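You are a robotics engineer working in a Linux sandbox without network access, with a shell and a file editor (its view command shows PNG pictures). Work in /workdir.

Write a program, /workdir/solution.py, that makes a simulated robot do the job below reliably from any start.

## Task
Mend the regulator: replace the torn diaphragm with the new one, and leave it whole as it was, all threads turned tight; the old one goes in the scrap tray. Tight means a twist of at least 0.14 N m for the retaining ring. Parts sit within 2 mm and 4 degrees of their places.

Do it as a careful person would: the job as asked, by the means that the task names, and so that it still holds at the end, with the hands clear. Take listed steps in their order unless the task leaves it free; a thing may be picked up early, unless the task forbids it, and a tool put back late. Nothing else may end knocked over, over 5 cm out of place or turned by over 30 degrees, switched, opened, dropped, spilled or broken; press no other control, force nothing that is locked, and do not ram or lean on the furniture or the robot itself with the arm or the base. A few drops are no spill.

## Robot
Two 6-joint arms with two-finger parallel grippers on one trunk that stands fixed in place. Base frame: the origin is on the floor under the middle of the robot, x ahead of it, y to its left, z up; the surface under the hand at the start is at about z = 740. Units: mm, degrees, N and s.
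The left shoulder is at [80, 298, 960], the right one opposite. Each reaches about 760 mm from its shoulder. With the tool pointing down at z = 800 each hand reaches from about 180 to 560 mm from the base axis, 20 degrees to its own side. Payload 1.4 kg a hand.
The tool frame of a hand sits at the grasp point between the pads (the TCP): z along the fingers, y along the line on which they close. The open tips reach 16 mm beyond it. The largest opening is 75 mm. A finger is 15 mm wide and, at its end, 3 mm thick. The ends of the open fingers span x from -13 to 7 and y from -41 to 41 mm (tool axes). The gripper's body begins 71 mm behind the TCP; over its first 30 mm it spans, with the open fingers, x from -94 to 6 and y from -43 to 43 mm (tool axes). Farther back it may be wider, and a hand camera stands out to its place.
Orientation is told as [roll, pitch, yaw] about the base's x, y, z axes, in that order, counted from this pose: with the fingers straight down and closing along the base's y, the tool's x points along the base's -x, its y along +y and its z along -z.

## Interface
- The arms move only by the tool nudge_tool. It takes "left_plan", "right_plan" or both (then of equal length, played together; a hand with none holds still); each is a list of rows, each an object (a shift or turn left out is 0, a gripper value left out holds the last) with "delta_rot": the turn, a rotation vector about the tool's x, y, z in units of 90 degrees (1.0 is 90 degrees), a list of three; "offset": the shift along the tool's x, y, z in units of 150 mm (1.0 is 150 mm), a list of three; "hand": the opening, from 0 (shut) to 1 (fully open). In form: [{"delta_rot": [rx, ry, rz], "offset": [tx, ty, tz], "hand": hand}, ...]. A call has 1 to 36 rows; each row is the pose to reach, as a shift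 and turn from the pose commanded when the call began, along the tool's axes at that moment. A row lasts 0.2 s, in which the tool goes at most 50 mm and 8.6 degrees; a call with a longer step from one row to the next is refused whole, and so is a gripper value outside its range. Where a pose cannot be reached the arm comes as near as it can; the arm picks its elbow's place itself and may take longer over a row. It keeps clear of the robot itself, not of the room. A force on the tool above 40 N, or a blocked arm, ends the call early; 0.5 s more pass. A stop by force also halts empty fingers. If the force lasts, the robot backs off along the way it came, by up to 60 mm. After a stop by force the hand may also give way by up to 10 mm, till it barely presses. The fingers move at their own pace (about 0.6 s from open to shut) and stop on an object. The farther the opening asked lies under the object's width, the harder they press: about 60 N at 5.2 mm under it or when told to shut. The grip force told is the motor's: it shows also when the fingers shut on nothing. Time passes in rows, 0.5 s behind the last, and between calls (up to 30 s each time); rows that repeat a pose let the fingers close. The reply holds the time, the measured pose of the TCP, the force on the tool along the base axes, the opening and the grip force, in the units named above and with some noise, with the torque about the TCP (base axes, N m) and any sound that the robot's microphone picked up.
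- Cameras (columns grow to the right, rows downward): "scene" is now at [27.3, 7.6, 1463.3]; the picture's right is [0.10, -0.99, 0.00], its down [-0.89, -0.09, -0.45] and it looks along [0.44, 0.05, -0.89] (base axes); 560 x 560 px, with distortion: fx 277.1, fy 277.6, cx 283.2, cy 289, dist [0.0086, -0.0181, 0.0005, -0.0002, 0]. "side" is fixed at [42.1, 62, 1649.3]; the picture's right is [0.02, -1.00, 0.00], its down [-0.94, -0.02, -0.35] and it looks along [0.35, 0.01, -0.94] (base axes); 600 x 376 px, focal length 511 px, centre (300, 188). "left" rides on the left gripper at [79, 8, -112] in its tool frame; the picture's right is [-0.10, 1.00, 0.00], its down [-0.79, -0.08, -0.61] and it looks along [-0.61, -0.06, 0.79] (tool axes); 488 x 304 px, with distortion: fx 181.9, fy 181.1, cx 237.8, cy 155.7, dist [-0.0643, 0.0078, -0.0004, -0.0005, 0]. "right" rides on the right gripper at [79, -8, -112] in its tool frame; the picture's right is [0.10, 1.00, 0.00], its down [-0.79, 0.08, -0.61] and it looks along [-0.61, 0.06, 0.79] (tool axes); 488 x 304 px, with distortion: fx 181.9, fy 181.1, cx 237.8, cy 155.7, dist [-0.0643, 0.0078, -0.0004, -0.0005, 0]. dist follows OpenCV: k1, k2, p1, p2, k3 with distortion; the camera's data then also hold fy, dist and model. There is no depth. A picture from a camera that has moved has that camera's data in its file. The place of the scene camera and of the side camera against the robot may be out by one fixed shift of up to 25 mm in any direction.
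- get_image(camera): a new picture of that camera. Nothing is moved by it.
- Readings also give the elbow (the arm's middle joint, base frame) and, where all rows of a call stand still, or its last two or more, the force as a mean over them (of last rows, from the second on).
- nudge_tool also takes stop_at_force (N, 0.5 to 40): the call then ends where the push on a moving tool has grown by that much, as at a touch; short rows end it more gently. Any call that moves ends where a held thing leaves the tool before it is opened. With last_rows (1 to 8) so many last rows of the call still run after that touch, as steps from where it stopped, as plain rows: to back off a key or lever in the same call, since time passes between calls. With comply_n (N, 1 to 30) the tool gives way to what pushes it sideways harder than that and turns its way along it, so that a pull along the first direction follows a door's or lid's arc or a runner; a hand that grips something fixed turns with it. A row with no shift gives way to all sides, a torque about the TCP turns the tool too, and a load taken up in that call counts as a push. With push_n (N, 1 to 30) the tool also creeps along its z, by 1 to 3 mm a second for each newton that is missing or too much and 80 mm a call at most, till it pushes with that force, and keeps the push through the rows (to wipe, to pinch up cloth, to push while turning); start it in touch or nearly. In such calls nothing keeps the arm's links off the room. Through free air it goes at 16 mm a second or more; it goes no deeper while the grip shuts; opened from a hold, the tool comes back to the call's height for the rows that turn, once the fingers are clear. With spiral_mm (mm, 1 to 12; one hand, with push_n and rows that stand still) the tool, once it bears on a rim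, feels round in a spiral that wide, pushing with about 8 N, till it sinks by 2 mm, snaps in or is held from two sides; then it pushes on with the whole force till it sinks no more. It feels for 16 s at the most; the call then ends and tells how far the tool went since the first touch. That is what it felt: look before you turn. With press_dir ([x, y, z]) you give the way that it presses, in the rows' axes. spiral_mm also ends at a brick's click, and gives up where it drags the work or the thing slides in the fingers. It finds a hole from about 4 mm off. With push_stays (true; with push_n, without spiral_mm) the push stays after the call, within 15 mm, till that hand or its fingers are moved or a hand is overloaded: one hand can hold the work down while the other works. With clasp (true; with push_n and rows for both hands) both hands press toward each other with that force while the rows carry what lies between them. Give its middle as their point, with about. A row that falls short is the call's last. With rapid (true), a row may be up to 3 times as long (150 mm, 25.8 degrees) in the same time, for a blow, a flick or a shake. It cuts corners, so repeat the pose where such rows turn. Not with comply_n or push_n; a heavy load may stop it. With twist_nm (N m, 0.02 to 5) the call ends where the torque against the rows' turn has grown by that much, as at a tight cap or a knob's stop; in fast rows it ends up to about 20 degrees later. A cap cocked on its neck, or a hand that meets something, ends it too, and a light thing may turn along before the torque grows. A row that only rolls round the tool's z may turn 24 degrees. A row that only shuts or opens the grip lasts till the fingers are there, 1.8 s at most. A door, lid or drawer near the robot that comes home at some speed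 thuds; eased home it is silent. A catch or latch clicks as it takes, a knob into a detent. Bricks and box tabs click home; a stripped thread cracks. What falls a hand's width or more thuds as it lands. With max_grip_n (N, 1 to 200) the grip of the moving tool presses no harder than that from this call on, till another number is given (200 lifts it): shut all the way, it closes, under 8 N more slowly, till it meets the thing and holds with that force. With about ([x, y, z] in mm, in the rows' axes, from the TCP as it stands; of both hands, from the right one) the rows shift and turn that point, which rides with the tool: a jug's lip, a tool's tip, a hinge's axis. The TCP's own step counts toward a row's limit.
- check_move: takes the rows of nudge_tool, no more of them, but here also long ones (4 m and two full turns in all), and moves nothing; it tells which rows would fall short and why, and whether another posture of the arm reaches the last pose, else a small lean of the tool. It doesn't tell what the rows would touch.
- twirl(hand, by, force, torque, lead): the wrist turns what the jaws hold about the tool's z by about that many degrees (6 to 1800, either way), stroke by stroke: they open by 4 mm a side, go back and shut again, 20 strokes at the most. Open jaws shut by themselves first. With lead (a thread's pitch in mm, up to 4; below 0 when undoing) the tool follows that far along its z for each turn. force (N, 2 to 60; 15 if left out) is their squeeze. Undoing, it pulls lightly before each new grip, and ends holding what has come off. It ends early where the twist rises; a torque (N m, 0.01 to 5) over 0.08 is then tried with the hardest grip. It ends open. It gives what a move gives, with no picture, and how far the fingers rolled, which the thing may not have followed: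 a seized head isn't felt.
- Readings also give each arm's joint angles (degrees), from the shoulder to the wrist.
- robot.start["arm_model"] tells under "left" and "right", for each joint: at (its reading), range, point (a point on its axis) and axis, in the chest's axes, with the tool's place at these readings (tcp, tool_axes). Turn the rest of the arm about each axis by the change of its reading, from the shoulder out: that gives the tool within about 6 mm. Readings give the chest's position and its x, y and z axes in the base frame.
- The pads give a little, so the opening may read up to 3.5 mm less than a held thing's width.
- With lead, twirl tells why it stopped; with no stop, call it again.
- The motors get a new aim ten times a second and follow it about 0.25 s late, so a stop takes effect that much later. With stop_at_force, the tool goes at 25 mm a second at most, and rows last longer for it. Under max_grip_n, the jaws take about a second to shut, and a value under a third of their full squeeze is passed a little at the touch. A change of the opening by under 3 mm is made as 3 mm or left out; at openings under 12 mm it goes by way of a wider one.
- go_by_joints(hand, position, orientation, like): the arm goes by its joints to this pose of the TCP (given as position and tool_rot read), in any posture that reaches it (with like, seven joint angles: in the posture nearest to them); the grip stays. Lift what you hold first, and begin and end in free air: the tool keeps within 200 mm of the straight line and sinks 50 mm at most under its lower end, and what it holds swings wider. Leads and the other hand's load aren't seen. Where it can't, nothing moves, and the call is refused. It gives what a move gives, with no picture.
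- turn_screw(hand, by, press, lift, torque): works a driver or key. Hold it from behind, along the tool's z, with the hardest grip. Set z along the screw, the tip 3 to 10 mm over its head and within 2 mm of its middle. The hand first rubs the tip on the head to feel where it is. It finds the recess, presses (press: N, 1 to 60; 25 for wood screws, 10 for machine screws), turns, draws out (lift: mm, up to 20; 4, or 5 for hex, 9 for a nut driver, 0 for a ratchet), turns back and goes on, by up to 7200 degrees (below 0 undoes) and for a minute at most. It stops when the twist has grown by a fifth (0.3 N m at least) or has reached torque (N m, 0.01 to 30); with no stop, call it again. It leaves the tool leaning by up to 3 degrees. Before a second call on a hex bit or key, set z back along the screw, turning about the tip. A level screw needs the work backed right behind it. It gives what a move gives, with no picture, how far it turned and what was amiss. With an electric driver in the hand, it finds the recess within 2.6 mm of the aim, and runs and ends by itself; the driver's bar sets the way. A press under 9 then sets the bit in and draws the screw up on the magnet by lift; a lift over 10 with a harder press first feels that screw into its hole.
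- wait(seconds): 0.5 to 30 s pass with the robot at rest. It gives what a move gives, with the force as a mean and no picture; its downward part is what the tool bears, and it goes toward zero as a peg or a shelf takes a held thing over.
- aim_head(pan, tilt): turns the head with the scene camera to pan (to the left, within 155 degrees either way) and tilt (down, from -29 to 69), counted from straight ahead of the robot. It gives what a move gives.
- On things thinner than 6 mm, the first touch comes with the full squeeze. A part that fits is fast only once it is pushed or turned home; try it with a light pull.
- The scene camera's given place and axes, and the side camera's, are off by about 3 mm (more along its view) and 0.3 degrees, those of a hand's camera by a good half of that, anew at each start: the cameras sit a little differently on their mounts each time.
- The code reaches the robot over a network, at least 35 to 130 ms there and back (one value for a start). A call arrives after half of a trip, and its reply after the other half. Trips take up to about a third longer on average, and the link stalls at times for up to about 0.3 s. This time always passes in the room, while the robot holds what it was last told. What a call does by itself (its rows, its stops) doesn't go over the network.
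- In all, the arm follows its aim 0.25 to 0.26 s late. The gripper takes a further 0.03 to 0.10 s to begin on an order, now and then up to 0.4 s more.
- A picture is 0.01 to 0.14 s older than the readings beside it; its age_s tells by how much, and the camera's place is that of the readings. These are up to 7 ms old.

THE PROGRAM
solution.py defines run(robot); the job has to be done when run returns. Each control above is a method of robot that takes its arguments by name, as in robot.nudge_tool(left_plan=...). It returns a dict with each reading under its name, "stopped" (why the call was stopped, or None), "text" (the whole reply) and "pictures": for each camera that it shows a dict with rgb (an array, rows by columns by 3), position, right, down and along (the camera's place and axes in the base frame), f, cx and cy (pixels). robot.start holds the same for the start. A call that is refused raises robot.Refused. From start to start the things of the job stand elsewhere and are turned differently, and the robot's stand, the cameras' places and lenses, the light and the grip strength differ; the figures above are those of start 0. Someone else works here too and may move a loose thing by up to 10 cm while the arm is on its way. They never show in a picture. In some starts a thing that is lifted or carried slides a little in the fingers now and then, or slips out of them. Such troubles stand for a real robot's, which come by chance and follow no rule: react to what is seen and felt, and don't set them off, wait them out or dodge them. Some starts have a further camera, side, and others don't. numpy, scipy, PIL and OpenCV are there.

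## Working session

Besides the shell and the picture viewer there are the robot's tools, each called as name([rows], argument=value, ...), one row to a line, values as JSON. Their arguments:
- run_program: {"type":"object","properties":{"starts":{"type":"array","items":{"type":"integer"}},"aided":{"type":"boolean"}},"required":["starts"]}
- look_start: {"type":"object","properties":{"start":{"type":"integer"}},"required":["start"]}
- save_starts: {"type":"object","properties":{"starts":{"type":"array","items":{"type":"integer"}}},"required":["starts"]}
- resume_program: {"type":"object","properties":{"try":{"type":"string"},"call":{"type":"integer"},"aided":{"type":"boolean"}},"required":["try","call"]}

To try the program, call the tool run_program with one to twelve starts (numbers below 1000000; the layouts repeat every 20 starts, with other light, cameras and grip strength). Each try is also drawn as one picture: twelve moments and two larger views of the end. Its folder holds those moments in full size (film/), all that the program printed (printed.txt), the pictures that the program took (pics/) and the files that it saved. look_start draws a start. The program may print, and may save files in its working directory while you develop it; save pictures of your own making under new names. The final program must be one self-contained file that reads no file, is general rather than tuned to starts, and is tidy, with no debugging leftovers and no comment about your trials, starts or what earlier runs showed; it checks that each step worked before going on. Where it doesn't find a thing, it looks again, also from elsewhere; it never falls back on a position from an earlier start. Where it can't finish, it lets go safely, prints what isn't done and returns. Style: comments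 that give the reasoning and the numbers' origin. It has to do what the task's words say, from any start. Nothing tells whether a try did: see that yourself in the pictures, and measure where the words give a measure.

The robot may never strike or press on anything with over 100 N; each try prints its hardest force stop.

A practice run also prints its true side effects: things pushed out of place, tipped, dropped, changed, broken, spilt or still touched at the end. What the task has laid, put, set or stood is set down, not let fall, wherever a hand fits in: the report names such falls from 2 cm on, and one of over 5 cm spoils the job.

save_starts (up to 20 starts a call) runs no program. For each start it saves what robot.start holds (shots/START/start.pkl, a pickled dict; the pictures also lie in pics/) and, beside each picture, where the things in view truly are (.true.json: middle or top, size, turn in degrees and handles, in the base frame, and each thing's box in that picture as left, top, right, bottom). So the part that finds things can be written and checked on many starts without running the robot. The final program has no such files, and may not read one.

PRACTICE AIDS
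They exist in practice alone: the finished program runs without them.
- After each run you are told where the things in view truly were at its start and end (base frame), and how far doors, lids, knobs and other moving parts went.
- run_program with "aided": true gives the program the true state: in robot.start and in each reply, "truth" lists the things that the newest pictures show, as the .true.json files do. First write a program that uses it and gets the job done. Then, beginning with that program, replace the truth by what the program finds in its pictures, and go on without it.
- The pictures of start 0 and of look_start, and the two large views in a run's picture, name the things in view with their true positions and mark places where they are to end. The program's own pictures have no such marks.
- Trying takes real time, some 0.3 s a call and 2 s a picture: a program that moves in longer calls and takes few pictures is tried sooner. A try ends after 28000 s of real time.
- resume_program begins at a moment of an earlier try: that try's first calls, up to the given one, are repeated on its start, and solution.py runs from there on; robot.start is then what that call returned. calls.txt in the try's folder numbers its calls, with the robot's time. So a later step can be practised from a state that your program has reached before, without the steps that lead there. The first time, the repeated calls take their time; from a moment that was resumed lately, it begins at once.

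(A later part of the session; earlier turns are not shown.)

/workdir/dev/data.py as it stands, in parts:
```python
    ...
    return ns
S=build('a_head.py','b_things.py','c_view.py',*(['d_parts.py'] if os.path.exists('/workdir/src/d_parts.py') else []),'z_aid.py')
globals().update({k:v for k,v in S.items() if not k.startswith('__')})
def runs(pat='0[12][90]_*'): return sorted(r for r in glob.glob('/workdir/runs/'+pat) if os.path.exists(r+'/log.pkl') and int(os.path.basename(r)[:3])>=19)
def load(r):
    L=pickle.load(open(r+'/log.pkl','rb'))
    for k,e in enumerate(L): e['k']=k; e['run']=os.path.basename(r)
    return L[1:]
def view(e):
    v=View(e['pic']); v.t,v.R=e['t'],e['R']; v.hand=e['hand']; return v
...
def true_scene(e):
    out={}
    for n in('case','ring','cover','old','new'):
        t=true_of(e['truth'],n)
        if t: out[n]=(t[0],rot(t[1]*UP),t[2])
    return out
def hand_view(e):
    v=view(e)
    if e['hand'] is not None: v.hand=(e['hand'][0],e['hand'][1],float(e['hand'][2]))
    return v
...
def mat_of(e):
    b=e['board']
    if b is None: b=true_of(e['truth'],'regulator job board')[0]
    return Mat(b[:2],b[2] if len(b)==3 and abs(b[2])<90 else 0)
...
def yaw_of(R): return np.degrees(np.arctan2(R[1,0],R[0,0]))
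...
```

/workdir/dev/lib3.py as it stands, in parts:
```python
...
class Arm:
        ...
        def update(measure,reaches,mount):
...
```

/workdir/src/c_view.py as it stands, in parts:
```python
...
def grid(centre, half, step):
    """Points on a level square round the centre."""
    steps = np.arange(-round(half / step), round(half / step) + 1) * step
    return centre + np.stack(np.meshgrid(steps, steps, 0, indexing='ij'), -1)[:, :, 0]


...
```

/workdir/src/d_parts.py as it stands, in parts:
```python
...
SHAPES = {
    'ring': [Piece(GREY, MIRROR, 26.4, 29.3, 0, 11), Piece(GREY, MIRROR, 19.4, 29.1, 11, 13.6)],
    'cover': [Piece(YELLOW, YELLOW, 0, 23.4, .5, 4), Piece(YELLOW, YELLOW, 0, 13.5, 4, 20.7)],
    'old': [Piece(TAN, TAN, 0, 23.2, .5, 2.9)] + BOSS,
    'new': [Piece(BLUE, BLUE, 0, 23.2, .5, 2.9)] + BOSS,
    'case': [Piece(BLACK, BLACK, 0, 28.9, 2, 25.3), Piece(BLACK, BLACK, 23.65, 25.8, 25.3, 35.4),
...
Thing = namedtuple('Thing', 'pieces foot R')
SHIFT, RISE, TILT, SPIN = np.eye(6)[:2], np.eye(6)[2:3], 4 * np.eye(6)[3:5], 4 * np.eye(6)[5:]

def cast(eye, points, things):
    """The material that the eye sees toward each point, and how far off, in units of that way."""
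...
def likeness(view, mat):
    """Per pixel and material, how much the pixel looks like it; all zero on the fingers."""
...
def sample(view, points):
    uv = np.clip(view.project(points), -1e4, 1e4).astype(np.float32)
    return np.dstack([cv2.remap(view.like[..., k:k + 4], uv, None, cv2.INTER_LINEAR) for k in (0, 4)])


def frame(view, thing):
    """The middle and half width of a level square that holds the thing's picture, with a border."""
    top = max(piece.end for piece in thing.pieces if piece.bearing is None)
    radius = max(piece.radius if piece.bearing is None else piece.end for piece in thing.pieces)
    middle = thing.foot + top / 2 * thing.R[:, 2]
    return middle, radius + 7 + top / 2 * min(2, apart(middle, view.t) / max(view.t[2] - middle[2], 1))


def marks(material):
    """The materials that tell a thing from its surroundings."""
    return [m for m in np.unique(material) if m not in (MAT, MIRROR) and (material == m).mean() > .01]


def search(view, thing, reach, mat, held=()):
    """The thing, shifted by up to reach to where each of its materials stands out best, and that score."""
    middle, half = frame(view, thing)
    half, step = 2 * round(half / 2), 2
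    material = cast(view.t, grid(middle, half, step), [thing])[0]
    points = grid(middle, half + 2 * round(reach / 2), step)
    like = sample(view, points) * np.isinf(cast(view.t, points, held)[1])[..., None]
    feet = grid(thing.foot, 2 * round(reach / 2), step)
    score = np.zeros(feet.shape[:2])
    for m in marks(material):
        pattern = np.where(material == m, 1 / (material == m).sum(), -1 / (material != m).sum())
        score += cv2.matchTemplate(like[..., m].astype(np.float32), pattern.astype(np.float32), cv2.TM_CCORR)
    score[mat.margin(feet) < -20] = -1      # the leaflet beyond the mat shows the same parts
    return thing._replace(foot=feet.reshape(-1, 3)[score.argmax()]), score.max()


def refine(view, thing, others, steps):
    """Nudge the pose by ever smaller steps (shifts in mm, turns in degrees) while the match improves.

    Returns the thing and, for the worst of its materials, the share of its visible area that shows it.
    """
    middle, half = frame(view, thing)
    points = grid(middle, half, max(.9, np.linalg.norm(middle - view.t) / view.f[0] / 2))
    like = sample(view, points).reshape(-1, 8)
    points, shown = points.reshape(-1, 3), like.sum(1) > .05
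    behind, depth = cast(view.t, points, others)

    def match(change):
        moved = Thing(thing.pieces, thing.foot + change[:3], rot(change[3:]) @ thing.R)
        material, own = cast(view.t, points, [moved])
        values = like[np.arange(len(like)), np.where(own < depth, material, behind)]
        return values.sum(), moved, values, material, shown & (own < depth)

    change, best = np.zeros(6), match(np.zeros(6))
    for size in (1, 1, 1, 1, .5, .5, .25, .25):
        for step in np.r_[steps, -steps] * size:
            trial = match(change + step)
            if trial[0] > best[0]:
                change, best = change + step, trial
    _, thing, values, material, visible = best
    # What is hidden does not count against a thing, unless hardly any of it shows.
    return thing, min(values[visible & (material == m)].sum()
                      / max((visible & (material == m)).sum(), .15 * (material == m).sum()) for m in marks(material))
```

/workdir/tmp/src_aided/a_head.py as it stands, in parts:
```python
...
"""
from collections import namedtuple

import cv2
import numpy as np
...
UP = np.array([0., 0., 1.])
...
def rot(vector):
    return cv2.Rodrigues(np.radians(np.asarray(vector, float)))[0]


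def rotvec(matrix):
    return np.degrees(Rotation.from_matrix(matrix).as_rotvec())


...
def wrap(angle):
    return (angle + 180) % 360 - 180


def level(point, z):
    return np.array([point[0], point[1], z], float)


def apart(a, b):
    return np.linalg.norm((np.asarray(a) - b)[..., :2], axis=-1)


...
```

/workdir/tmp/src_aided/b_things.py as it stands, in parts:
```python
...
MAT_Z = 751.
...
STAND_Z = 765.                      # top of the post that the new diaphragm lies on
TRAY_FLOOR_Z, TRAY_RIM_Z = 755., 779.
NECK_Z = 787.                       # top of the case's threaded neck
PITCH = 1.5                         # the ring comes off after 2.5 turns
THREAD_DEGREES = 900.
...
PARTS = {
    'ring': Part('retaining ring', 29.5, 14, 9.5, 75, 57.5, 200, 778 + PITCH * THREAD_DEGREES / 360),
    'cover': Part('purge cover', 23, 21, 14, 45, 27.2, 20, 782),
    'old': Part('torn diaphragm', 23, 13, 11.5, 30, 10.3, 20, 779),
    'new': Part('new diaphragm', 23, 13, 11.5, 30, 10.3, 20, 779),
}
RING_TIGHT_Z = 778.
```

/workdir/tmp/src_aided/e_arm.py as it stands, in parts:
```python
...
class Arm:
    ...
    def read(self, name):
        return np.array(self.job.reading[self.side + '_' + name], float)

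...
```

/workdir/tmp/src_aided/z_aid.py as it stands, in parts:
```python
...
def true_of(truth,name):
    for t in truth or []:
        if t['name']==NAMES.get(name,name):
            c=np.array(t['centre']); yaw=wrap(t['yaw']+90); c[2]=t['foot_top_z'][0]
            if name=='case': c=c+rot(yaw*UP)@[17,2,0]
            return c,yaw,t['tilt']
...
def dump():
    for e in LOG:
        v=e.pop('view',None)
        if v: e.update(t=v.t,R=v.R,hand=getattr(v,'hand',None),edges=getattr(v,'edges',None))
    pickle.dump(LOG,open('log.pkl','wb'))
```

```bash
cd /workdir; python - <<'EOF'
s=open('src/d_parts.py').read()
s=s[:s.index('def refine(')]
s=s.replace('''where each of its materials stands out best, and that score."""''','''where each of its materials stands out best."""''')
s=s.replace("[score.argmax()]), score.max()","[score.argmax()])")
s+='''def refine(view, guesses, others, steps):
    """Nudge the best guesses by ever smaller steps (shifts in mm, turns in degrees) while the match improves.

    Returns the thing and, for the worst of its materials, the share of its visible area that shows it.
    """
    middle, half = frame(view, guesses[0])
    points = grid(middle, half, half / 55)
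    like, points = sample(view, points).reshape(-1, 8), points.reshape(-1, 3)
    behind, depth = cast(view.t, points, others)

    def match(thing):
        material, own = cast(view.t, points, [thing])
        values = like[np.arange(len(like)), np.where(own < depth, material, behind)]
        return Match(values.sum(), thing, values, material, own < depth)

    def descend(best):
        for size in (2, 1, .5, .25):
            for _ in range(4):
                before = best
                for step in np.r_[steps, -steps] * size:
                    pieces, foot, R = best.thing
                    best = max(best, match(Thing(pieces, foot + step[:3], rot(step[3:]) @ R)), key=score)
                if best is before:
                    break
        return best

    score = attrgetter('score')
    _, thing, values, material, visible = max(map(descend, sorted(map(match, guesses), key=score)[-2:]), key=score)
    visible &= like.sum(1) > .05
    # What is hidden does not count against a thing, unless hardly any of it shows.
    return thing, min([values[visible & (material == m)].sum()
                       / max((visible & (material == m)).sum(), .15 * (material == m).sum())
                       for m in marks(material)], default=0)


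def tilt(thing):
    return np.degrees(np.arccos(min(1, thing.R[2, 2])))


class Bench:
    """Where the things are, as last seen."""

    def __init__(self, mat):
        self.mat = mat
        self.things = {name: Thing(SHAPES[name], level(mat.centre, z), np.eye(3))
                       for name, z in (('case', MAT_Z), ('tray', MAT_Z), ('new', STAND_Z))}
        self.stand = None                       # top of the new diaphragm's post
        self.stack = ['old', 'cover', 'ring']   # the parts on the case, from the bottom up
        self.undone = 0.                        # degrees by which the ring is short of tight
        self.rests = {'new': 'stand'}           # what each other part lies flat on; None if askew or held

    def place(self, name):
        if name not in self.stack:
            return self.things[name].foot
        turns = np.clip(self.undone, 0, THREAD_DEGREES) / 360
        return level(self.place('case'), RING_TIGHT_Z + PITCH * turns if name == 'ring' else PARTS[name].seat)

    def thing(self, name):
        if name in self.stack:
            return Thing(SHAPES[name], self.place(name), np.eye(3))
        if name != 'case':
            return self.things[name]
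        lifts = {part: self.place(part)[2] - MAT_Z for part in self.stack}
        return self.things['case']._replace(pieces=SHAPES['case'] + [
            piece._replace(start=piece.start + lift, end=piece.end + lift)
            for part, lift in lifts.items() for piece in SHAPES[part]])

    def case_yaw(self):
        return rotvec(self.things['case'].R)[2]

    def top(self):
        """The height that a carried part has to clear."""
        return max([NECK_Z] + [self.place(name)[2] + PARTS[name].height for name in self.stack])

    def lies_on(self, name):
        return 'case' if name in self.stack else self.rests.get(name)

    def supports(self, name, view, foot):
        """What a part seen toward this point may lie on; that sets its height, and so its place."""
        found = {}
        for support, z, centre, radius in (('case', PARTS[name].seat, self.place('case'), 14),
                                           ('stand', STAND_Z, self.stand, 14),
                                           ('tray', TRAY_FLOOR_Z, self.place('tray'), 45), ('mat', MAT_Z, None, 0)):
            point = view.t + (foot - view.t) * (z - view.t[2]) / (foot[2] - view.t[2])
            if centre is None or apart(point, centre) < radius:
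                found[z] = support, point
        return found

    def observe(self, view, name, reach, held=()):
        """Look for a thing within reach of where it was; tells whether it is there."""
        name = 'case' if name in self.stack else name
        last = self.thing(name)
        found = Thing([piece for piece in last.pieces if piece.bearing is None], last.foot, np.eye(3))
        for within in (reach, 10):              # the second time as seen from the right direction
            found = search(view, found, within, self.mat, held)
        others = list(held) + [self.thing(other) for other in self.things
                               if other != name and self.rests.get(other, True)
                               and apart(self.place(other), found.foot) < 130]
        if name == 'case':
            guesses = [last._replace(foot=found.foot, R=rot(yaw * UP)) for yaw in range(0, 360, 15)]
            found, share = refine(view, guesses + [last], others, np.r_[SHIFT, SPIN])
        elif name == 'tray':
            found, share = refine(view, [found], others, 2 * SHIFT)
        else:
            supports = self.supports(name, view, found.foot)
            found, share = refine(view, [found._replace(foot=point) for _, point in supports.values()], others, SHIFT)
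            rest = supports[min(supports, key=lambda z: abs(z - found.foot[2]))][0]
            tilted, tilted_share = refine(view, [found], others, np.r_[SHIFT, TILT])
            self.dbg = rest, tilt(tilted), tilted.foot - found.foot, share, tilted_share
            if share > SEEN:
                self.rests[name] = rest
        self.share = share
        if share > SEEN:
            self.things[name] = found
        return share > SEEN
'''
s=s.replace("SHIFT, RISE, TILT, SPIN = np.eye(6)[:2], np.eye(6)[2:3], 4 * np.eye(6)[3:5], 4 * np.eye(6)[5:]",
"Match = namedtuple('Match', 'score thing values material visible')\nSHIFT, TILT, SPIN = np.eye(6)[:2], 3 * np.eye(6)[3:5], 2 * np.eye(6)[5:]\nSEEN = .45")
open('src/d_parts.py','w').write(s)
s=open('src/a_head.py').read().replace("from collections import namedtuple\n","from collections import namedtuple\nfrom operator import attrgetter\n"); open('src/a_head.py','w').write(s)
EOF
cat > tmp/obs.py <<'EOF'
import sys,time; sys.path.insert(0,'/workdir/dev')
from data import *
part=int(sys.argv[1]); rng=np.random.default_rng(part); out=[]
for ri,run in list(enumerate(runs()))[part::2]:
  known={}; stand=None
  for e in load(run):
    known.update(true_scene(e)); t=true_of(e['truth'],'tray')
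    if t: known['tray']=(t[0],np.eye(3),0)
    if stand is None: stand=known['new'][0]
    if e['cam']=='scene' or e['k']<5: continue
    if e['step'].startswith(('unscrew','turn the')) and e['k']%3: continue
    v=hand_view(e); mat=mat_of(e); v.like=likeness(v,mat); sc=true_scene(e)
    for n in ('case','tray','ring','cover','old','new'):
        if n not in known or n in e['stack'] or n==e['held'] or (n not in sc and n!='tray'): continue
        f,R,tl=known[n]
        if apart(f,v.hand[0])>25: continue
        if n=='case' and e['hand'][2]<60 and 'ring' in e['stack']: continue
        if n=='case' and any(m not in e['stack'] and m!=e['held'] and apart(sc[m][0],f)<20 for m in sc if m!='case'): continue
        b=Bench(mat); b.stand=stand; b.stack=list(e['stack']); b.things={}; b.rests={}
        if 'ring' in sc and 'ring' in b.stack: b.undone=(sc['ring'][0][2]-778)/1.5*360
        for m,(f2,R2,t2) in known.items():
            if m not in b.stack and m!=e['held']: b.things[m]=Thing(SHAPES[m],f2,R2 if m=='case' else np.eye(3))
        held=[Thing(SHAPES[e['held']],known[e['held']][0],np.eye(3))] if e['held'] else []
        b.things[n]=Thing(SHAPES[n],f+np.r_[rng.uniform(-50,50,2),0],rot(rng.uniform(0,360)*UP) if n=='case' else np.eye(3))
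        t0=time.time(); b.dbg=None; ok=b.observe(v,n,110,held); g=b.things[n]
        way=level(f-v.t,0); way/=np.linalg.norm(way); d=g.foot-f
        out.append(dict(run=e['run'],k=e['k'],n=n,held=e['held'],stack=e['stack'],ok=ok,err=np.array([d@way,d@np.cross(UP,way),d[2]]),yaw=wrap(yaw_of(g.R)-yaw_of(R)),share=b.share,dbg=b.dbg,tilt=tl,t=time.time()-t0))
pickle.dump(out,open('tmp/obs%d.pkl'%part,'wb'))
EOF
cat > tmp/obs2.py <<'EOF'
import pickle,numpy as np,collections
np.set_printoptions(precision=2,suppress=True,linewidth=200)
out=sum((pickle.load(open('tmp/obs%d.pkl'%k,'rb')) for k in(0,1)),[])
G=collections.defaultdict(list)
for o in out: G[o['n'],str(o['held']),str(len(o['stack'])) if o['n']=='case' else o['dbg'][0] if o['dbg'] else ''].append(o)
for k,O in sorted(G.items()):
    bad=[o for o in O if not o['ok'] or abs(o['err']).max()>(3 if k[0]!='tray' else 12) or o['tilt']>2 or (k[0]=='case' and abs(o['yaw'])>5)]; O=[o for o in O if not any(o is b for b in bad)]
    if O:
        E=np.array([o['err'][:2] for o in O]); sh=[o['share'] for o in O]
        print(k,len(O),E.mean(0),E.std(0),abs(E).max(0),'share %.2f %.2f'%(min(sh),np.median(sh)),'t %.1f'%np.mean([o['t'] for o in O]),
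          'yaw %.1f %.1f'%(np.mean([o['yaw'] for o in O]),np.std([o['yaw'] for o in O])) if k[0]=='case' else 'tilt %s'%np.percentile([o['dbg'][1] for o in O],[50,90,100]) if O[0]['dbg'] else '')
    for o in bad: print('     BAD',k,o['run'],o['k'],o['ok'],o['err'],'%.0f %.2f'%(o['yaw'],o['share']),o['tilt'],o['dbg'] and [o['dbg'][0],np.hstack(o['dbg'][1:])])
EOF
export OMP_NUM_THREADS=1; time (python tmp/obs.py 0 & python tmp/obs.py 1; wait); python tmp/obs2.py
```

```text
('case', 'None', '1') 29 [-0.77 -0.27] [0.61 0.67] [1.78 1.57] share 0.72 0.78 t 0.3 yaw 0.6 0.9
('case', 'None', '2') 24 [-0.75 -0.42] [0.5  0.61] [1.98 2.06] share 0.73 0.83 t 0.4 yaw -0.6 0.8
('case', 'None', '3') 123 [-0.47 -0.16] [0.74 0.66] [2.7  1.71] share 0.53 0.77 t 0.5 yaw -0.3 1.9
     BAD ('case', 'None', '3') 020_start27 9 True [0.27 1.38 0.  ] 6 0.78 0 None
     BAD ('case', 'None', '3') 020_start27 54 True [-0.66  0.88  0.  ] 6 0.79 0 None
     BAD ('case', 'None', '3') 020_start25 66 True [-1.25 -0.05  0.  ] 6 0.73 0 None
('case', 'cover', '1') 11 [-0.94 -0.14] [0.58 0.85] [1.74 1.74] share 0.52 0.63 t 0.3 yaw -0.5 1.4
     BAD ('case', 'cover', '1') 019_start18 40 False [10.74 28.06  0.  ] 75 0.04 0 None
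     BAD ('case', 'cover', '1') 020_start20 45 False [-28.24 -42.26   0.  ] 19 0.00 0 None
     BAD ('case', 'cover', '1') 020_start20 46 False [26.34 -7.11  0.  ] -115 0.02 0 None
     BAD ('case', 'cover', '1') 020_start20 47 False [57.96  1.54  0.  ] -57 0.00 0 None
     BAD ('case', 'cover', '1') 020_start24 46 False [-5.38 42.86  0.  ] -72 0.00 0 None
     BAD ('case', 'cover', '1') 020_start27 41 False [  6.87 -53.16   0.  ] 177 0.00 0 None
     BAD ('case', 'cover', '1') 020_start29 45 False [-13.4    4.98   0.  ] -116 0.00 0 None
     BAD ('case', 'cover', '1') 020_start32 44 False [ 24.59 -19.94   0.  ] 103 0.00 0 None
     BAD ('case', 'cover', '1') 019_start2 45 False [ 14.22 -17.78   0.  ] -11 0.00 0 None
     BAD ('case', 'cover', '1') 020_start23 46 False [-16.82 -28.41   0.  ] 15 0.00 0 None
     BAD ('case', 'cover', '1') 020_start25 55 False [ 33.75 -21.9    0.  ] -84 0.00 0 None
     BAD ('case', 'cover', '1') 020_start25 56 False [ 22.3  -34.32   0.  ] 101 0.05 0 None
     BAD ('case', 'cover', '1') 020_start28 41 False [ 7.71 -3.42  0.  ] 34 0.00 0 None
     BAD ('case', 'cover', '1') 020_start30 39 False [47.48 18.95  0.  ] -98 0.21 0 None
     BAD ('case', 'cover', '1') 020_start30 40 False [30.57  1.56  0.  ] -83 0.00 0 None
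     BAD ('case', 'cover', '1') 020_start30 41 False [-7.2  25.14  0.  ] -84 0.24 0 None
     BAD ('case', 'cover', '1') 020_start37 44 False [-28.26 -24.23   0.  ] -178 0.00 0 None
('case', 'new', '0') 2 [ 0.51 -0.59] [0.4  0.92] [0.91 1.51] share 0.75 0.80 t 0.3 yaw -3.5 1.0
     BAD ('case', 'new', '0') 019_start18 34 True [-28.5   4.    0. ] -130 0.66 0 None
     BAD ('case', 'new', '0') 019_start18 35 True [-34.12   3.31   0.  ] -129 0.61 0 None
     BAD ('case', 'new', '0') 020_start20 38 True [-25.09 -25.58   0.  ] -150 0.62 0 None
     BAD ('case', 'new', '0') 020_start20 39 True [-25.61 -25.16   0.  ] -149 0.62 0 None
     BAD ('case', 'new', '0') 020_start24 40 True [-25.15  24.53   0.  ] -158 0.59 0 None
     BAD ('case', 'new', '0') 020_start24 41 True [-29.97  25.33   0.  ] -158 0.59 0 None
     BAD ('case', 'new', '0') 020_start27 34 True [-14.8   11.83   0.  ] -128 0.64 0 None
     BAD ('case', 'new', '0') 020_start27 35 True [-28.62  14.73   0.  ] -128 0.59 0 None
     BAD ('case', 'new', '0') 020_start27 36 True [-27.61  12.33   0.  ] -126 0.59 0 None
     BAD ('case', 'new', '0') 020_start29 38 True [-25.59  -0.19   0.  ] 119 0.71 0 None
     BAD ('case', 'new', '0') 020_start29 39 True [-31.92 -19.35   0.  ] -150 0.63 0 None
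     BAD ('case', 'new', '0') 020_start29 40 True [-28.85 -20.93   0.  ] -148 0.63 0 None
     BAD ('case', 'new', '0') 020_start32 38 True [-27.01 -23.83   0.  ] -179 0.61 0 None
     BAD ('case', 'new', '0') 020_start32 39 True [-28.18 -23.03   0.  ] 177 0.61 0 None
     BAD ('case', 'new', '0') 019_start2 38 True [-25.77 -26.93   0.  ] -178 0.61 0 None
     BAD ('case', 'new', '0') 019_start2 39 True [-28.45 -24.51   0.  ] 176 0.61 0 None
     BAD ('case', 'new', '0') 020_start23 41 True [-4.04 -2.81  0.  ] 3 0.83 0 None
     BAD ('case', 'new', '0') 020_start25 39 True [-6.35 -0.25  0.  ] 9 0.74 0 None
     BAD ('case', 'new', '0') 020_start25 40 True [-4.27  0.52  0.  ] 3 0.76 0 None
     BAD ('case', 'new', '0') 020_start25 44 True [-5.68  0.08  0.  ] 7 0.71 0 None
     BAD ('case', 'new', '0') 020_start25 45 True [-7.78 -0.81  0.  ] 10 0.68 0 None
     BAD ('case', 'new', '0') 020_start25 49 True [ 1.01 -0.6   0.  ] -5 0.80 0 None
     BAD ('case', 'new', '0') 020_start25 50 True [-4.42 -2.19  0.  ] -3 0.75 0 None
     BAD ('case', 'new', '0') 020_start28 34 True [-26.08 -23.47   0.  ] -148 0.62 0 None
     BAD ('case', 'new', '0') 020_start28 35 True [-30.09 -21.26   0.  ] -152 0.60 0 None
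     BAD ('case', 'new', '0') 020_start28 36 True [-29.07 -21.71   0.  ] -152 0.62 0 None
     BAD ('case', 'new', '0') 020_start30 34 True [-26.33  10.87   0.  ] -128 0.63 0 None
     BAD ('case', 'new', '0') 020_start30 35 True [-30.49   8.42   0.  ] -128 0.58 0 None
     BAD ('case', 'new', '0') 020_start37 38 True [-27.66 -24.92   0.  ] 178 0.62 0 None
     BAD ('case', 'new', '0') 020_start37 39 True [-31.53 -21.62   0.  ] 172 0.62 0 None
('case', 'ring', '2') 28 [-1.14 -0.16] [0.56 0.57] [2.22 1.38] share 0.66 0.81 t 0.4 yaw -0.3 0.7
('cover', 'None', 'case') 12 [ 0.69 -0.13] [0.49 0.37] [1.33 0.73] share 0.95 0.95 t 0.1 tilt [10.19 10.78 10.81]
('cover', 'None', 'mat') 39 [0.2  0.16] [0.68 0.57] [1.7  1.16] share 0.90 0.93 t 0.1 tilt [6.91 8.14 9.78]
('new', 'None', 'case') 12 [ 0.44 -0.02] [0.2  0.66] [0.95 1.31] share 0.85 0.89 t 0.1 tilt [5.85 8.34 9.59]
     BAD ('new', 'None', 'case') 020_start25 41 True [ 3.26 -0.02  3.  ] -166 0.83 16 ['case', array([14.86,  1.75, -1.25,  0.  ,  0.83,  0.9 ])]
     BAD ('new', 'None', 'case') 020_start25 42 True [ 3.39 -0.34  3.  ] -166 0.83 16 ['case', array([15.43,  1.75, -1.25,  0.  ,  0.83,  0.9 ])]
     BAD ('new', 'None', 'case') 020_start25 43 True [ 3.9  -0.07  3.  ] -166 0.80 16 ['case', array([15.43,  1.75, -1.  ,  0.  ,  0.8 ,  0.88])]
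     BAD ('new', 'None', 'case') 020_start25 46 True [3.08 1.23 7.  ] -167 0.87 20 ['case', array([14.92,  1.  , -0.25,  0.  ,  0.87,  0.86])]
     BAD ('new', 'None', 'case') 020_start25 47 True [2.96 1.18 7.  ] -167 0.87 20 ['case', array([14.85,  1.  ,  0.  ,  0.  ,  0.87,  0.84])]
     BAD ('new', 'None', 'case') 020_start25 48 True [3.22 1.01 7.  ] -167 0.83 20 ['case', array([14.2 ,  1.5 , -0.25,  0.  ,  0.83,  0.84])]
('new', 'None', 'stand') 24 [-0.31 -0.19] [0.32 0.44] [0.84 0.91] share 0.74 0.88 t 0.1 tilt [3.75 5.02 6.05]
('old', 'None', 'tray') 12 [ 0.14 -0.59] [0.45 0.55] [1.06 1.42] share 0.83 0.86 t 0.1 tilt [2.12 2.97 3.35]
('ring', 'None', 'case') 11 [-0.39 -0.33] [0.57 0.89] [1.22 1.87] share 0.75 0.84 t 0.1 tilt [1.5  2.12 3.  ]
('ring', 'None', 'mat') 33 [ 0.04 -0.1 ] [0.88 0.83] [1.89 2.86] share 0.48 0.78 t 0.1 tilt [ 3.    4.92 27.57]
     BAD ('ring', 'None', 'mat') 019_start2 23 True [-0.74  4.06  0.  ] -56 0.83 0 ['mat', array([ 2.37, -0.25,  0.5 ,  0.  ,  0.83,  0.84])]
     BAD ('ring', 'None', 'mat') 019_start2 47 True [-0.46  3.33  0.  ] -56 0.75 0 ['mat', array([2.7 , 0.  , 0.  , 0.  , 0.75, 0.76])]
     BAD ('ring', 'None', 'mat') 020_start37 23 True [-0.47  3.24  0.  ] -55 0.77 0 ['mat', array([ 3.18, -0.25,  0.5 ,  0.  ,  0.77,  0.79])]
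('tray', 'None', '') 12 [ 2.06 -4.51] [1.45 3.08] [4.16 6.65] share 0.77 0.80 t 0.0 
('tray', 'old', '') 12 [ 1.4  -4.74] [2.4 2.6] [4.93 6.82] share 0.76 0.81 t 0.0 
real	1m12.486s
user	2m16.128s
sys	0m1.093s
```

```bash
cd /workdir; ls; ls src dev tmp runs | head -150; wc -l src/*.py; cat src/a_head.py src/b_things.py src/c_view.py
```

```text
dev
pics
runs
shots
solution.py
src
start0
tmp
dev:
data.py
e1.py
e10.py
e11.py
e12.py
e13.py
e14.py
e15.py
e16.py
e2.py
e3.py
e4.py
e5.py
e6.py
e7.py
e8.py
e9.py
geo.py
ik.py
lib0.py
lib1.py
lib2.py
lib3.py
mont.py
vis0.py
viz.py

runs:
002_start17
003_start17
004_start17
005_start17
006_start17
007_start0
007_start11
007_start12
007_start18
007_start3
007_start7
008_start0
009_start0
010_start0
011_start0
012_start0
012_start12
012_start7
013_start0
014_start0
015_start0
016_start0
017_start0
018_start2
019_start18
019_start2
020_start20
020_start23
020_start24
020_start25
020_start27
020_start28
020_start29
020_start30
020_start32
020_start37

src:
a_head.py
b_things.py
c_view.py
d_parts.py
e_arm.py
f_job.py
z_aid.py
z_truth.py

tmp:
a.png
b.png
cal.pkl
cal.py
cal2.py
cal3.py
cal4.py
cal5.py
carve.py
cols.npy
d_edges.py
dr.py
fing.py
fr.py
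fr2.py
geo.pkl
geo.py
geo2.py
k.py
k2.py
kin.py
m1.png
m2.png
o.py
obs.py
obs0.pkl
obs1.pkl
obs2.py
ov.py
r.py
reg.py
rel.py
s.py
sc.py
scenes.png
sides.png
src_aided
stat.py
   56 src/a_head.py
   23 src/b_things.py
  190 src/c_view.py
  221 src/d_parts.py
  248 src/e_arm.py
  366 src/f_job.py
   34 src/z_aid.py
   37 src/z_truth.py
 1175 total
"""Mend the regulator: ring off, cover out, torn diaphragm to the scrap tray,
new diaphragm in, cover in, ring on and tight.

The arms' readings are off by degrees and the parts fit within a millimetre, so
every hand picture also corrects a model of the arm: the mat's edges tell where
the camera is, the fingers' outline how it sits on the hand.  All places are in
the frame that the mat defines.  Units: mm, degrees, N, N m.
"""
from collections import namedtuple
from operator import attrgetter

import cv2
import numpy as np
from scipy.ndimage import gaussian_filter1d, uniform_filter1d
from scipy.spatial.transform import Rotation

UP = np.array([0., 0., 1.])


class Trouble(Exception):
    """A step cannot be finished."""


class Slipped(Exception):
    """The part is no longer in the fingers."""


def rot(vector):
    return cv2.Rodrigues(np.radians(np.asarray(vector, float)))[0]


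def rotvec(matrix):
    return np.degrees(Rotation.from_matrix(matrix).as_rotvec())


def heading(yaw):
    return rot(yaw * UP)[:, 0]


def wrap(angle):
    return (angle + 180) % 360 - 180


def level(point, z):
    return np.array([point[0], point[1], z], float)


def apart(a, b):
    return np.linalg.norm((np.asarray(a) - b)[..., :2], axis=-1)


def down(yaw, lean):
    """Tool axes with the fingers down, their tips leaning out toward yaw."""
    return rot(yaw * UP) @ np.diag([-1., 1., -1.]) @ rot([0, -lean, 0])


# ---------------------------------------------------------------- the things
# Sizes as measured in the cameras' pictures; heights count from a thing's foot.

MAT_Z = 751.
MAT_HALF = np.array([138.2, 278.2])
STAND_Z = 765.                      # top of the post that the new diaphragm lies on
TRAY_FLOOR_Z, TRAY_RIM_Z = 755., 779.
NECK_Z = 787.                       # top of the case's threaded neck
PITCH = 1.5                         # the ring comes off after 2.5 turns
THREAD_DEGREES = 900.

# grip: height of the grip point; width: what the jaws read on the part;
# squeeze: N; seat: z of its foot when it is laid in or on the case.
Part = namedtuple('Part', 'title radius height grip opening width squeeze seat')
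PARTS = {
    'ring': Part('retaining ring', 29.5, 14, 9.5, 75, 57.5, 200, 778 + PITCH * THREAD_DEGREES / 360),
    'cover': Part('purge cover', 23, 21, 14, 45, 27.2, 20, 782),
    'old': Part('torn diaphragm', 23, 13, 11.5, 30, 10.3, 20, 779),
    'new': Part('new diaphragm', 23, 13, 11.5, 30, 10.3, 20, 779),
}
RING_TIGHT_Z = 778.


# -------------------------------------------------------------------- pictures

class View:
    """A picture with its camera's lens and pose (t, R)."""

    def __init__(self, picture):
        self.rgb = np.asarray(picture['rgb'], np.float32)
        self.f = np.array([picture['f'], picture.get('fy', picture['f'])])
        self.c = np.array([picture['cx'], picture['cy']]) - .5
        self.dist = np.asarray(picture.get('dist', np.zeros(5)), float)
        self.t = np.array(picture['position'], float)
        axes = np.array([picture['right'], picture['down'], picture['along']], float)
        self.R = Rotation.from_matrix(axes.T).as_matrix()
        self.hand = None            # TCP, tool axes and opening of the hand that carries the camera
        self.like = None            # see likeness()

    def project(self, points, t=None, R=None):
        c = (np.asarray(points, float) - (self.t if t is None else t)) @ (self.R if R is None else R)
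        depth = np.maximum(c[..., 2], 1e-3)
        x, y = c[..., 0] / depth, c[..., 1] / depth
        k1, k2, p1, p2, k3 = self.dist
        r2 = x * x + y * y
        near = r2 < 4               # the lens polynomial folds back far outside the picture
        r2 = np.minimum(r2, 4)
        gain = 1 + r2 * (k1 + r2 * (k2 + r2 * k3))
        u = x * gain + near * (2 * p1 * x * y + p2 * (r2 + 2 * x * x))
        v = y * gain + near * (2 * p2 * x * y + p1 * (r2 + 2 * y * y))
        return np.stack([u, v], -1) * self.f + self.c

    def inside(self, uv, margin=1):
        return ((uv >= margin) & (uv <= np.array(self.rgb.shape[1::-1]) - 1 - margin)).all(-1)

    def colours(self, uv):
        grid = np.clip(uv, -1e4, 1e4).astype(np.float32).reshape(len(uv), -1, 2)
        found = cv2.remap(self.rgb, grid[..., 0], grid[..., 1], cv2.INTER_LINEAR)
        return found.reshape(uv.shape[:-1] + (3,))


def blueness(colour):
    return np.log((colour[..., 2] + 4) / (colour[..., 0] + 4))


def peak(slope, steps, allowed=True):
    """Per row of slope: the step of its highest allowed peak, and that peak's height."""
    left, middle, right = slope[:, :-2], slope[:, 1:-1], slope[:, 2:]
    allowed = np.broadcast_to(allowed, slope.shape)[:, 1:-1]
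    height = np.where(allowed & (middle >= left) & (middle >= right), middle, 0)
    at = np.arange(len(slope)), height.argmax(1)
    shift = (left[at] - right[at]) / np.minimum(left[at] - 2 * middle[at] + right[at], -1e-9)
    return steps[at[1] + 1] + .5 * np.clip(shift, -1, 1) * (steps[1] - steps[0]), height[at]


def grid(centre, half, step):
    """Points on a level square round the centre."""
    steps = np.arange(-round(half / step), round(half / step) + 1) * step
    return centre + np.stack(np.meshgrid(steps, steps, 0, indexing='ij'), -1)[:, :, 0]


class Mat:
    """The blue mat that the job lies on."""

    def __init__(self, centre, yaw):
        self.centre, self.yaw, self.axes = level(centre, MAT_Z), yaw, rot(yaw * UP).T[:2]

    def points(self, xy):
        return self.centre + xy @ self.axes

    def margin(self, points):
        """How far inside the mat's outline the points lie."""
        return (MAT_HALF - abs((points - self.centre) @ self.axes.T)).min(-1)


def mat_colour(view, mat):
    shares = np.stack(np.meshgrid(np.linspace(-.8, .8, 15), np.linspace(-.9, .9, 31)), -1).reshape(-1, 2)
    uv = view.project(mat.points(shares * MAT_HALF))
    seen = view.colours(uv)[view.inside(uv)]
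    if len(seen) < 5:
        raise Trouble('the mat is not in view')
    return np.median(seen[seen[:, 1] >= .6 * np.percentile(seen[:, 1], 85)], 0)


def mat_edges(view, mat, reach):
    """Points of the mat's outline, where they are seen, the edge's normal there, and a weight."""
    corners = mat.points(MAT_HALF * np.array([[1, 1], [-1, 1], [-1, -1], [1, -1], [1, 1]]))
    sides = [np.linspace(a, b, int(np.linalg.norm(b - a) / 5) + 1)[2:-2] for a, b in zip(corners, corners[1:])]
    points, along = np.vstack(sides), np.vstack([np.gradient(side, axis=0) for side in sides]) / 25
    uv = view.project(points)
    tangent = view.project(points + along) - uv
    length = np.linalg.norm(tangent, axis=1) + 1e-9
    tangent /= length[:, None]
    normal = np.c_[-tangent[:, 1], tangent[:, 0]]
    normal *= np.sign(((view.project(points + np.cross(along, UP)) - uv) * normal).sum(1))[:, None]
    steps = np.arange(-reach - 6, reach + 6.01, .5)
    line = uv[:, None] + steps[:, None] * normal[:, None]
    colour = sum(view.colours(line + k * tangent[:, None]) for k in (-1, 0, 1)) / 3
    # The mat is bluer than the table by about 0.27 and about as bright.
    blue = mat_colour(view, mat)
    smooth = uniform_filter1d(colour, 7, axis=1)
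    inner, outer = smooth[:, :-12], smooth[:, 12:]
    drop, shown = blueness(inner) - blueness(outer), view.inside(line, 2)
    allowed = ((abs(blueness(inner) - blueness(blue)) < .13) & (drop > .11) & (drop < .65)
               & (outer[..., 1] > .6 * inner[..., 1]) & (outer[..., 1] < 1.7 * inner[..., 1])
               & (inner[..., 1] > .3 * blue[1]) & shown[:, :-12] & shown[:, 12:] & (abs(steps[6:-6]) <= reach))
    slope = -np.gradient(gaussian_filter1d(blueness(colour), 2, axis=1), axis=1)[:, 6:-6]
    offset, height = peak(slope, steps[6:-6], allowed)
    seen = uv + (offset[:, None] - .4) * normal     # the board's side draws the edge out by 0.4 px
    weight = np.minimum(1, length * 25 / 3)         # points under 3 px apart repeat each other
    return [a[height > 0] for a in (points, seen, normal, weight)]


# A finger's outline as the hand camera sees it (tool frame, y from the pad):
# the outer edge from root to tip, then the pad's edge from tip to root.
FINGER = [np.c_[[6.5] * 10, [23.4, 19.55, 16.2, 12.8, 9.46, 6.95, 5.5, 4.63, 3.7, 3.],
                [-50, -40, -32, -24, -16, -8, 0, 5, 10, 14]],
          np.c_[[4.67, .11, -3.59, -7.05, -11.53, -18.19, -23.24, -30.63, -38.86], [0] * 9,
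                [14.97, 15.05, 14.9, 12.11, 7.38, -.68, -9.83, -21.8, -33.16]]]


def finger_edges(view, tcp, R, width, reach):
    """As mat_edges, for the dark fingers' outline; the points are in the tool frame."""
    found, steps = [], np.arange(-reach, reach + .01, .25)
    for side in (1, -1):
        for outline in FINGER:
            points = (outline + [0, width / 2, 0]) * [1, side, 1]
            uv = view.project(tcp + points @ R.T)
            tangent = np.gradient(uv, axis=0)
            normal = side * np.c_[-tangent[:, 1], tangent[:, 0]] / np.linalg.norm(tangent, axis=1)[:, None]
            grey = view.colours(uv[:, None] + steps[:, None] * normal[:, None]).mean(2)
            offset, height = peak(np.gradient(gaussian_filter1d(grey, 2, axis=1), axis=1), steps)
            good = (height > 3) & (abs(offset) < reach - .6) & (grey[:, 0] < 110)
            found.append([a[good] for a in (points, uv + offset[:, None] * normal, normal, np.full(len(uv), .5))])
    return [np.concatenate(a) for a in zip(*found)]


def robust(residual, scale):
    """Least-squares weights that forget points lying more than about scale off."""
    return 1 / (1 + (residual / scale) ** 2) ** 2 / scale ** 2


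def jacobian(function, size):
    """The function's value at zero and its derivatives there."""
    value = function(np.zeros(size))
    return value, np.stack([(function(step * 1e-3) - value) / 1e-3 for step in np.eye(size)], 1)




def misfit(view, points, seen, normal):
    """How far the points lie off their edges (px), and how that changes with the camera's shift and turn."""
    return jacobian(lambda d: ((view.project(points, view.t + d[:3], rot(d[3:]) @ view.R) - seen) * normal).sum(1), 6)


def align(view, mat):
    """Correct the head camera's pose by the mat's outline; returns how many of its points fit."""
    change, certainty = np.zeros(6), np.diag(1 / np.square([20, 20, 15, .4, .4, 2]))
    for reach in (12, 5, 3):
        points, seen, normal, weight = mat_edges(view, mat, reach)
        for scale in np.repeat([reach / 1.5, reach / 3, reach / 6], 2):
            residual, A = misfit(view, points, seen, normal)
            w = weight * robust(residual, scale)
            step = -np.linalg.solve(A.T @ (A * w[:, None]) + certainty, A.T @ (w * residual) + certainty @ change)
            change, view.t, view.R = change + step, view.t + step[:3], rot(step[3:]) @ view.R
    return int((abs(residual) < .7).sum())


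def find_mat(view):
    """The mat in a head picture: a rectangle of its size that is bluer than what surrounds it."""
    points = grid(np.array([420, 0, MAT_Z]), 600, 4)
    uv = view.project(points)
    colour, near = view.colours(uv), (abs(points[..., 0] - 420) < 300) & (abs(points[..., 1]) < 480) & view.inside(uv)
    if not near.any():
        return None
    bright = view.inside(uv) & (colour[..., 1] > .65 * np.median(colour[near][:, 1]))
    # The mat fills about a quarter of what is within reach, the table most of the rest.
    table, blue = np.percentile(blueness(colour[near & bright]), (45, 88))
    vote = (np.clip(2 * (blueness(colour) - table) / max(blue - table, .05) - 1, -1, 1) * bright).astype(np.float32)
    best = (0, None)
    for yaw in range(-44, 46, 2):
        margin = Mat(np.zeros(3), yaw).margin(grid(np.zeros(3), 320, 4))
        score = cv2.filter2D(vote, -1, (np.clip(margin / 4, -1, 1) * (abs(margin) < 30)).astype(np.float32)) * near
        if score.max() > best[0]:
            best = score.max(), Mat(points.reshape(-1, 3)[score.argmax()], yaw)
    t, R, mat = view.t, view.R, best[1]
    if mat is None or align(view, mat) < 60:
        return None
    # Seen from the corrected camera the mat lies right; carry both back to where the head stands.
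    back = rotvec(R @ view.R.T)[2]
    mat = Mat(t + rot(back * UP) @ (mat.centre - view.t), mat.yaw + back)
    view.t, view.R = level(t, view.t[2]), rot(back * UP) @ view.R
    return mat
```

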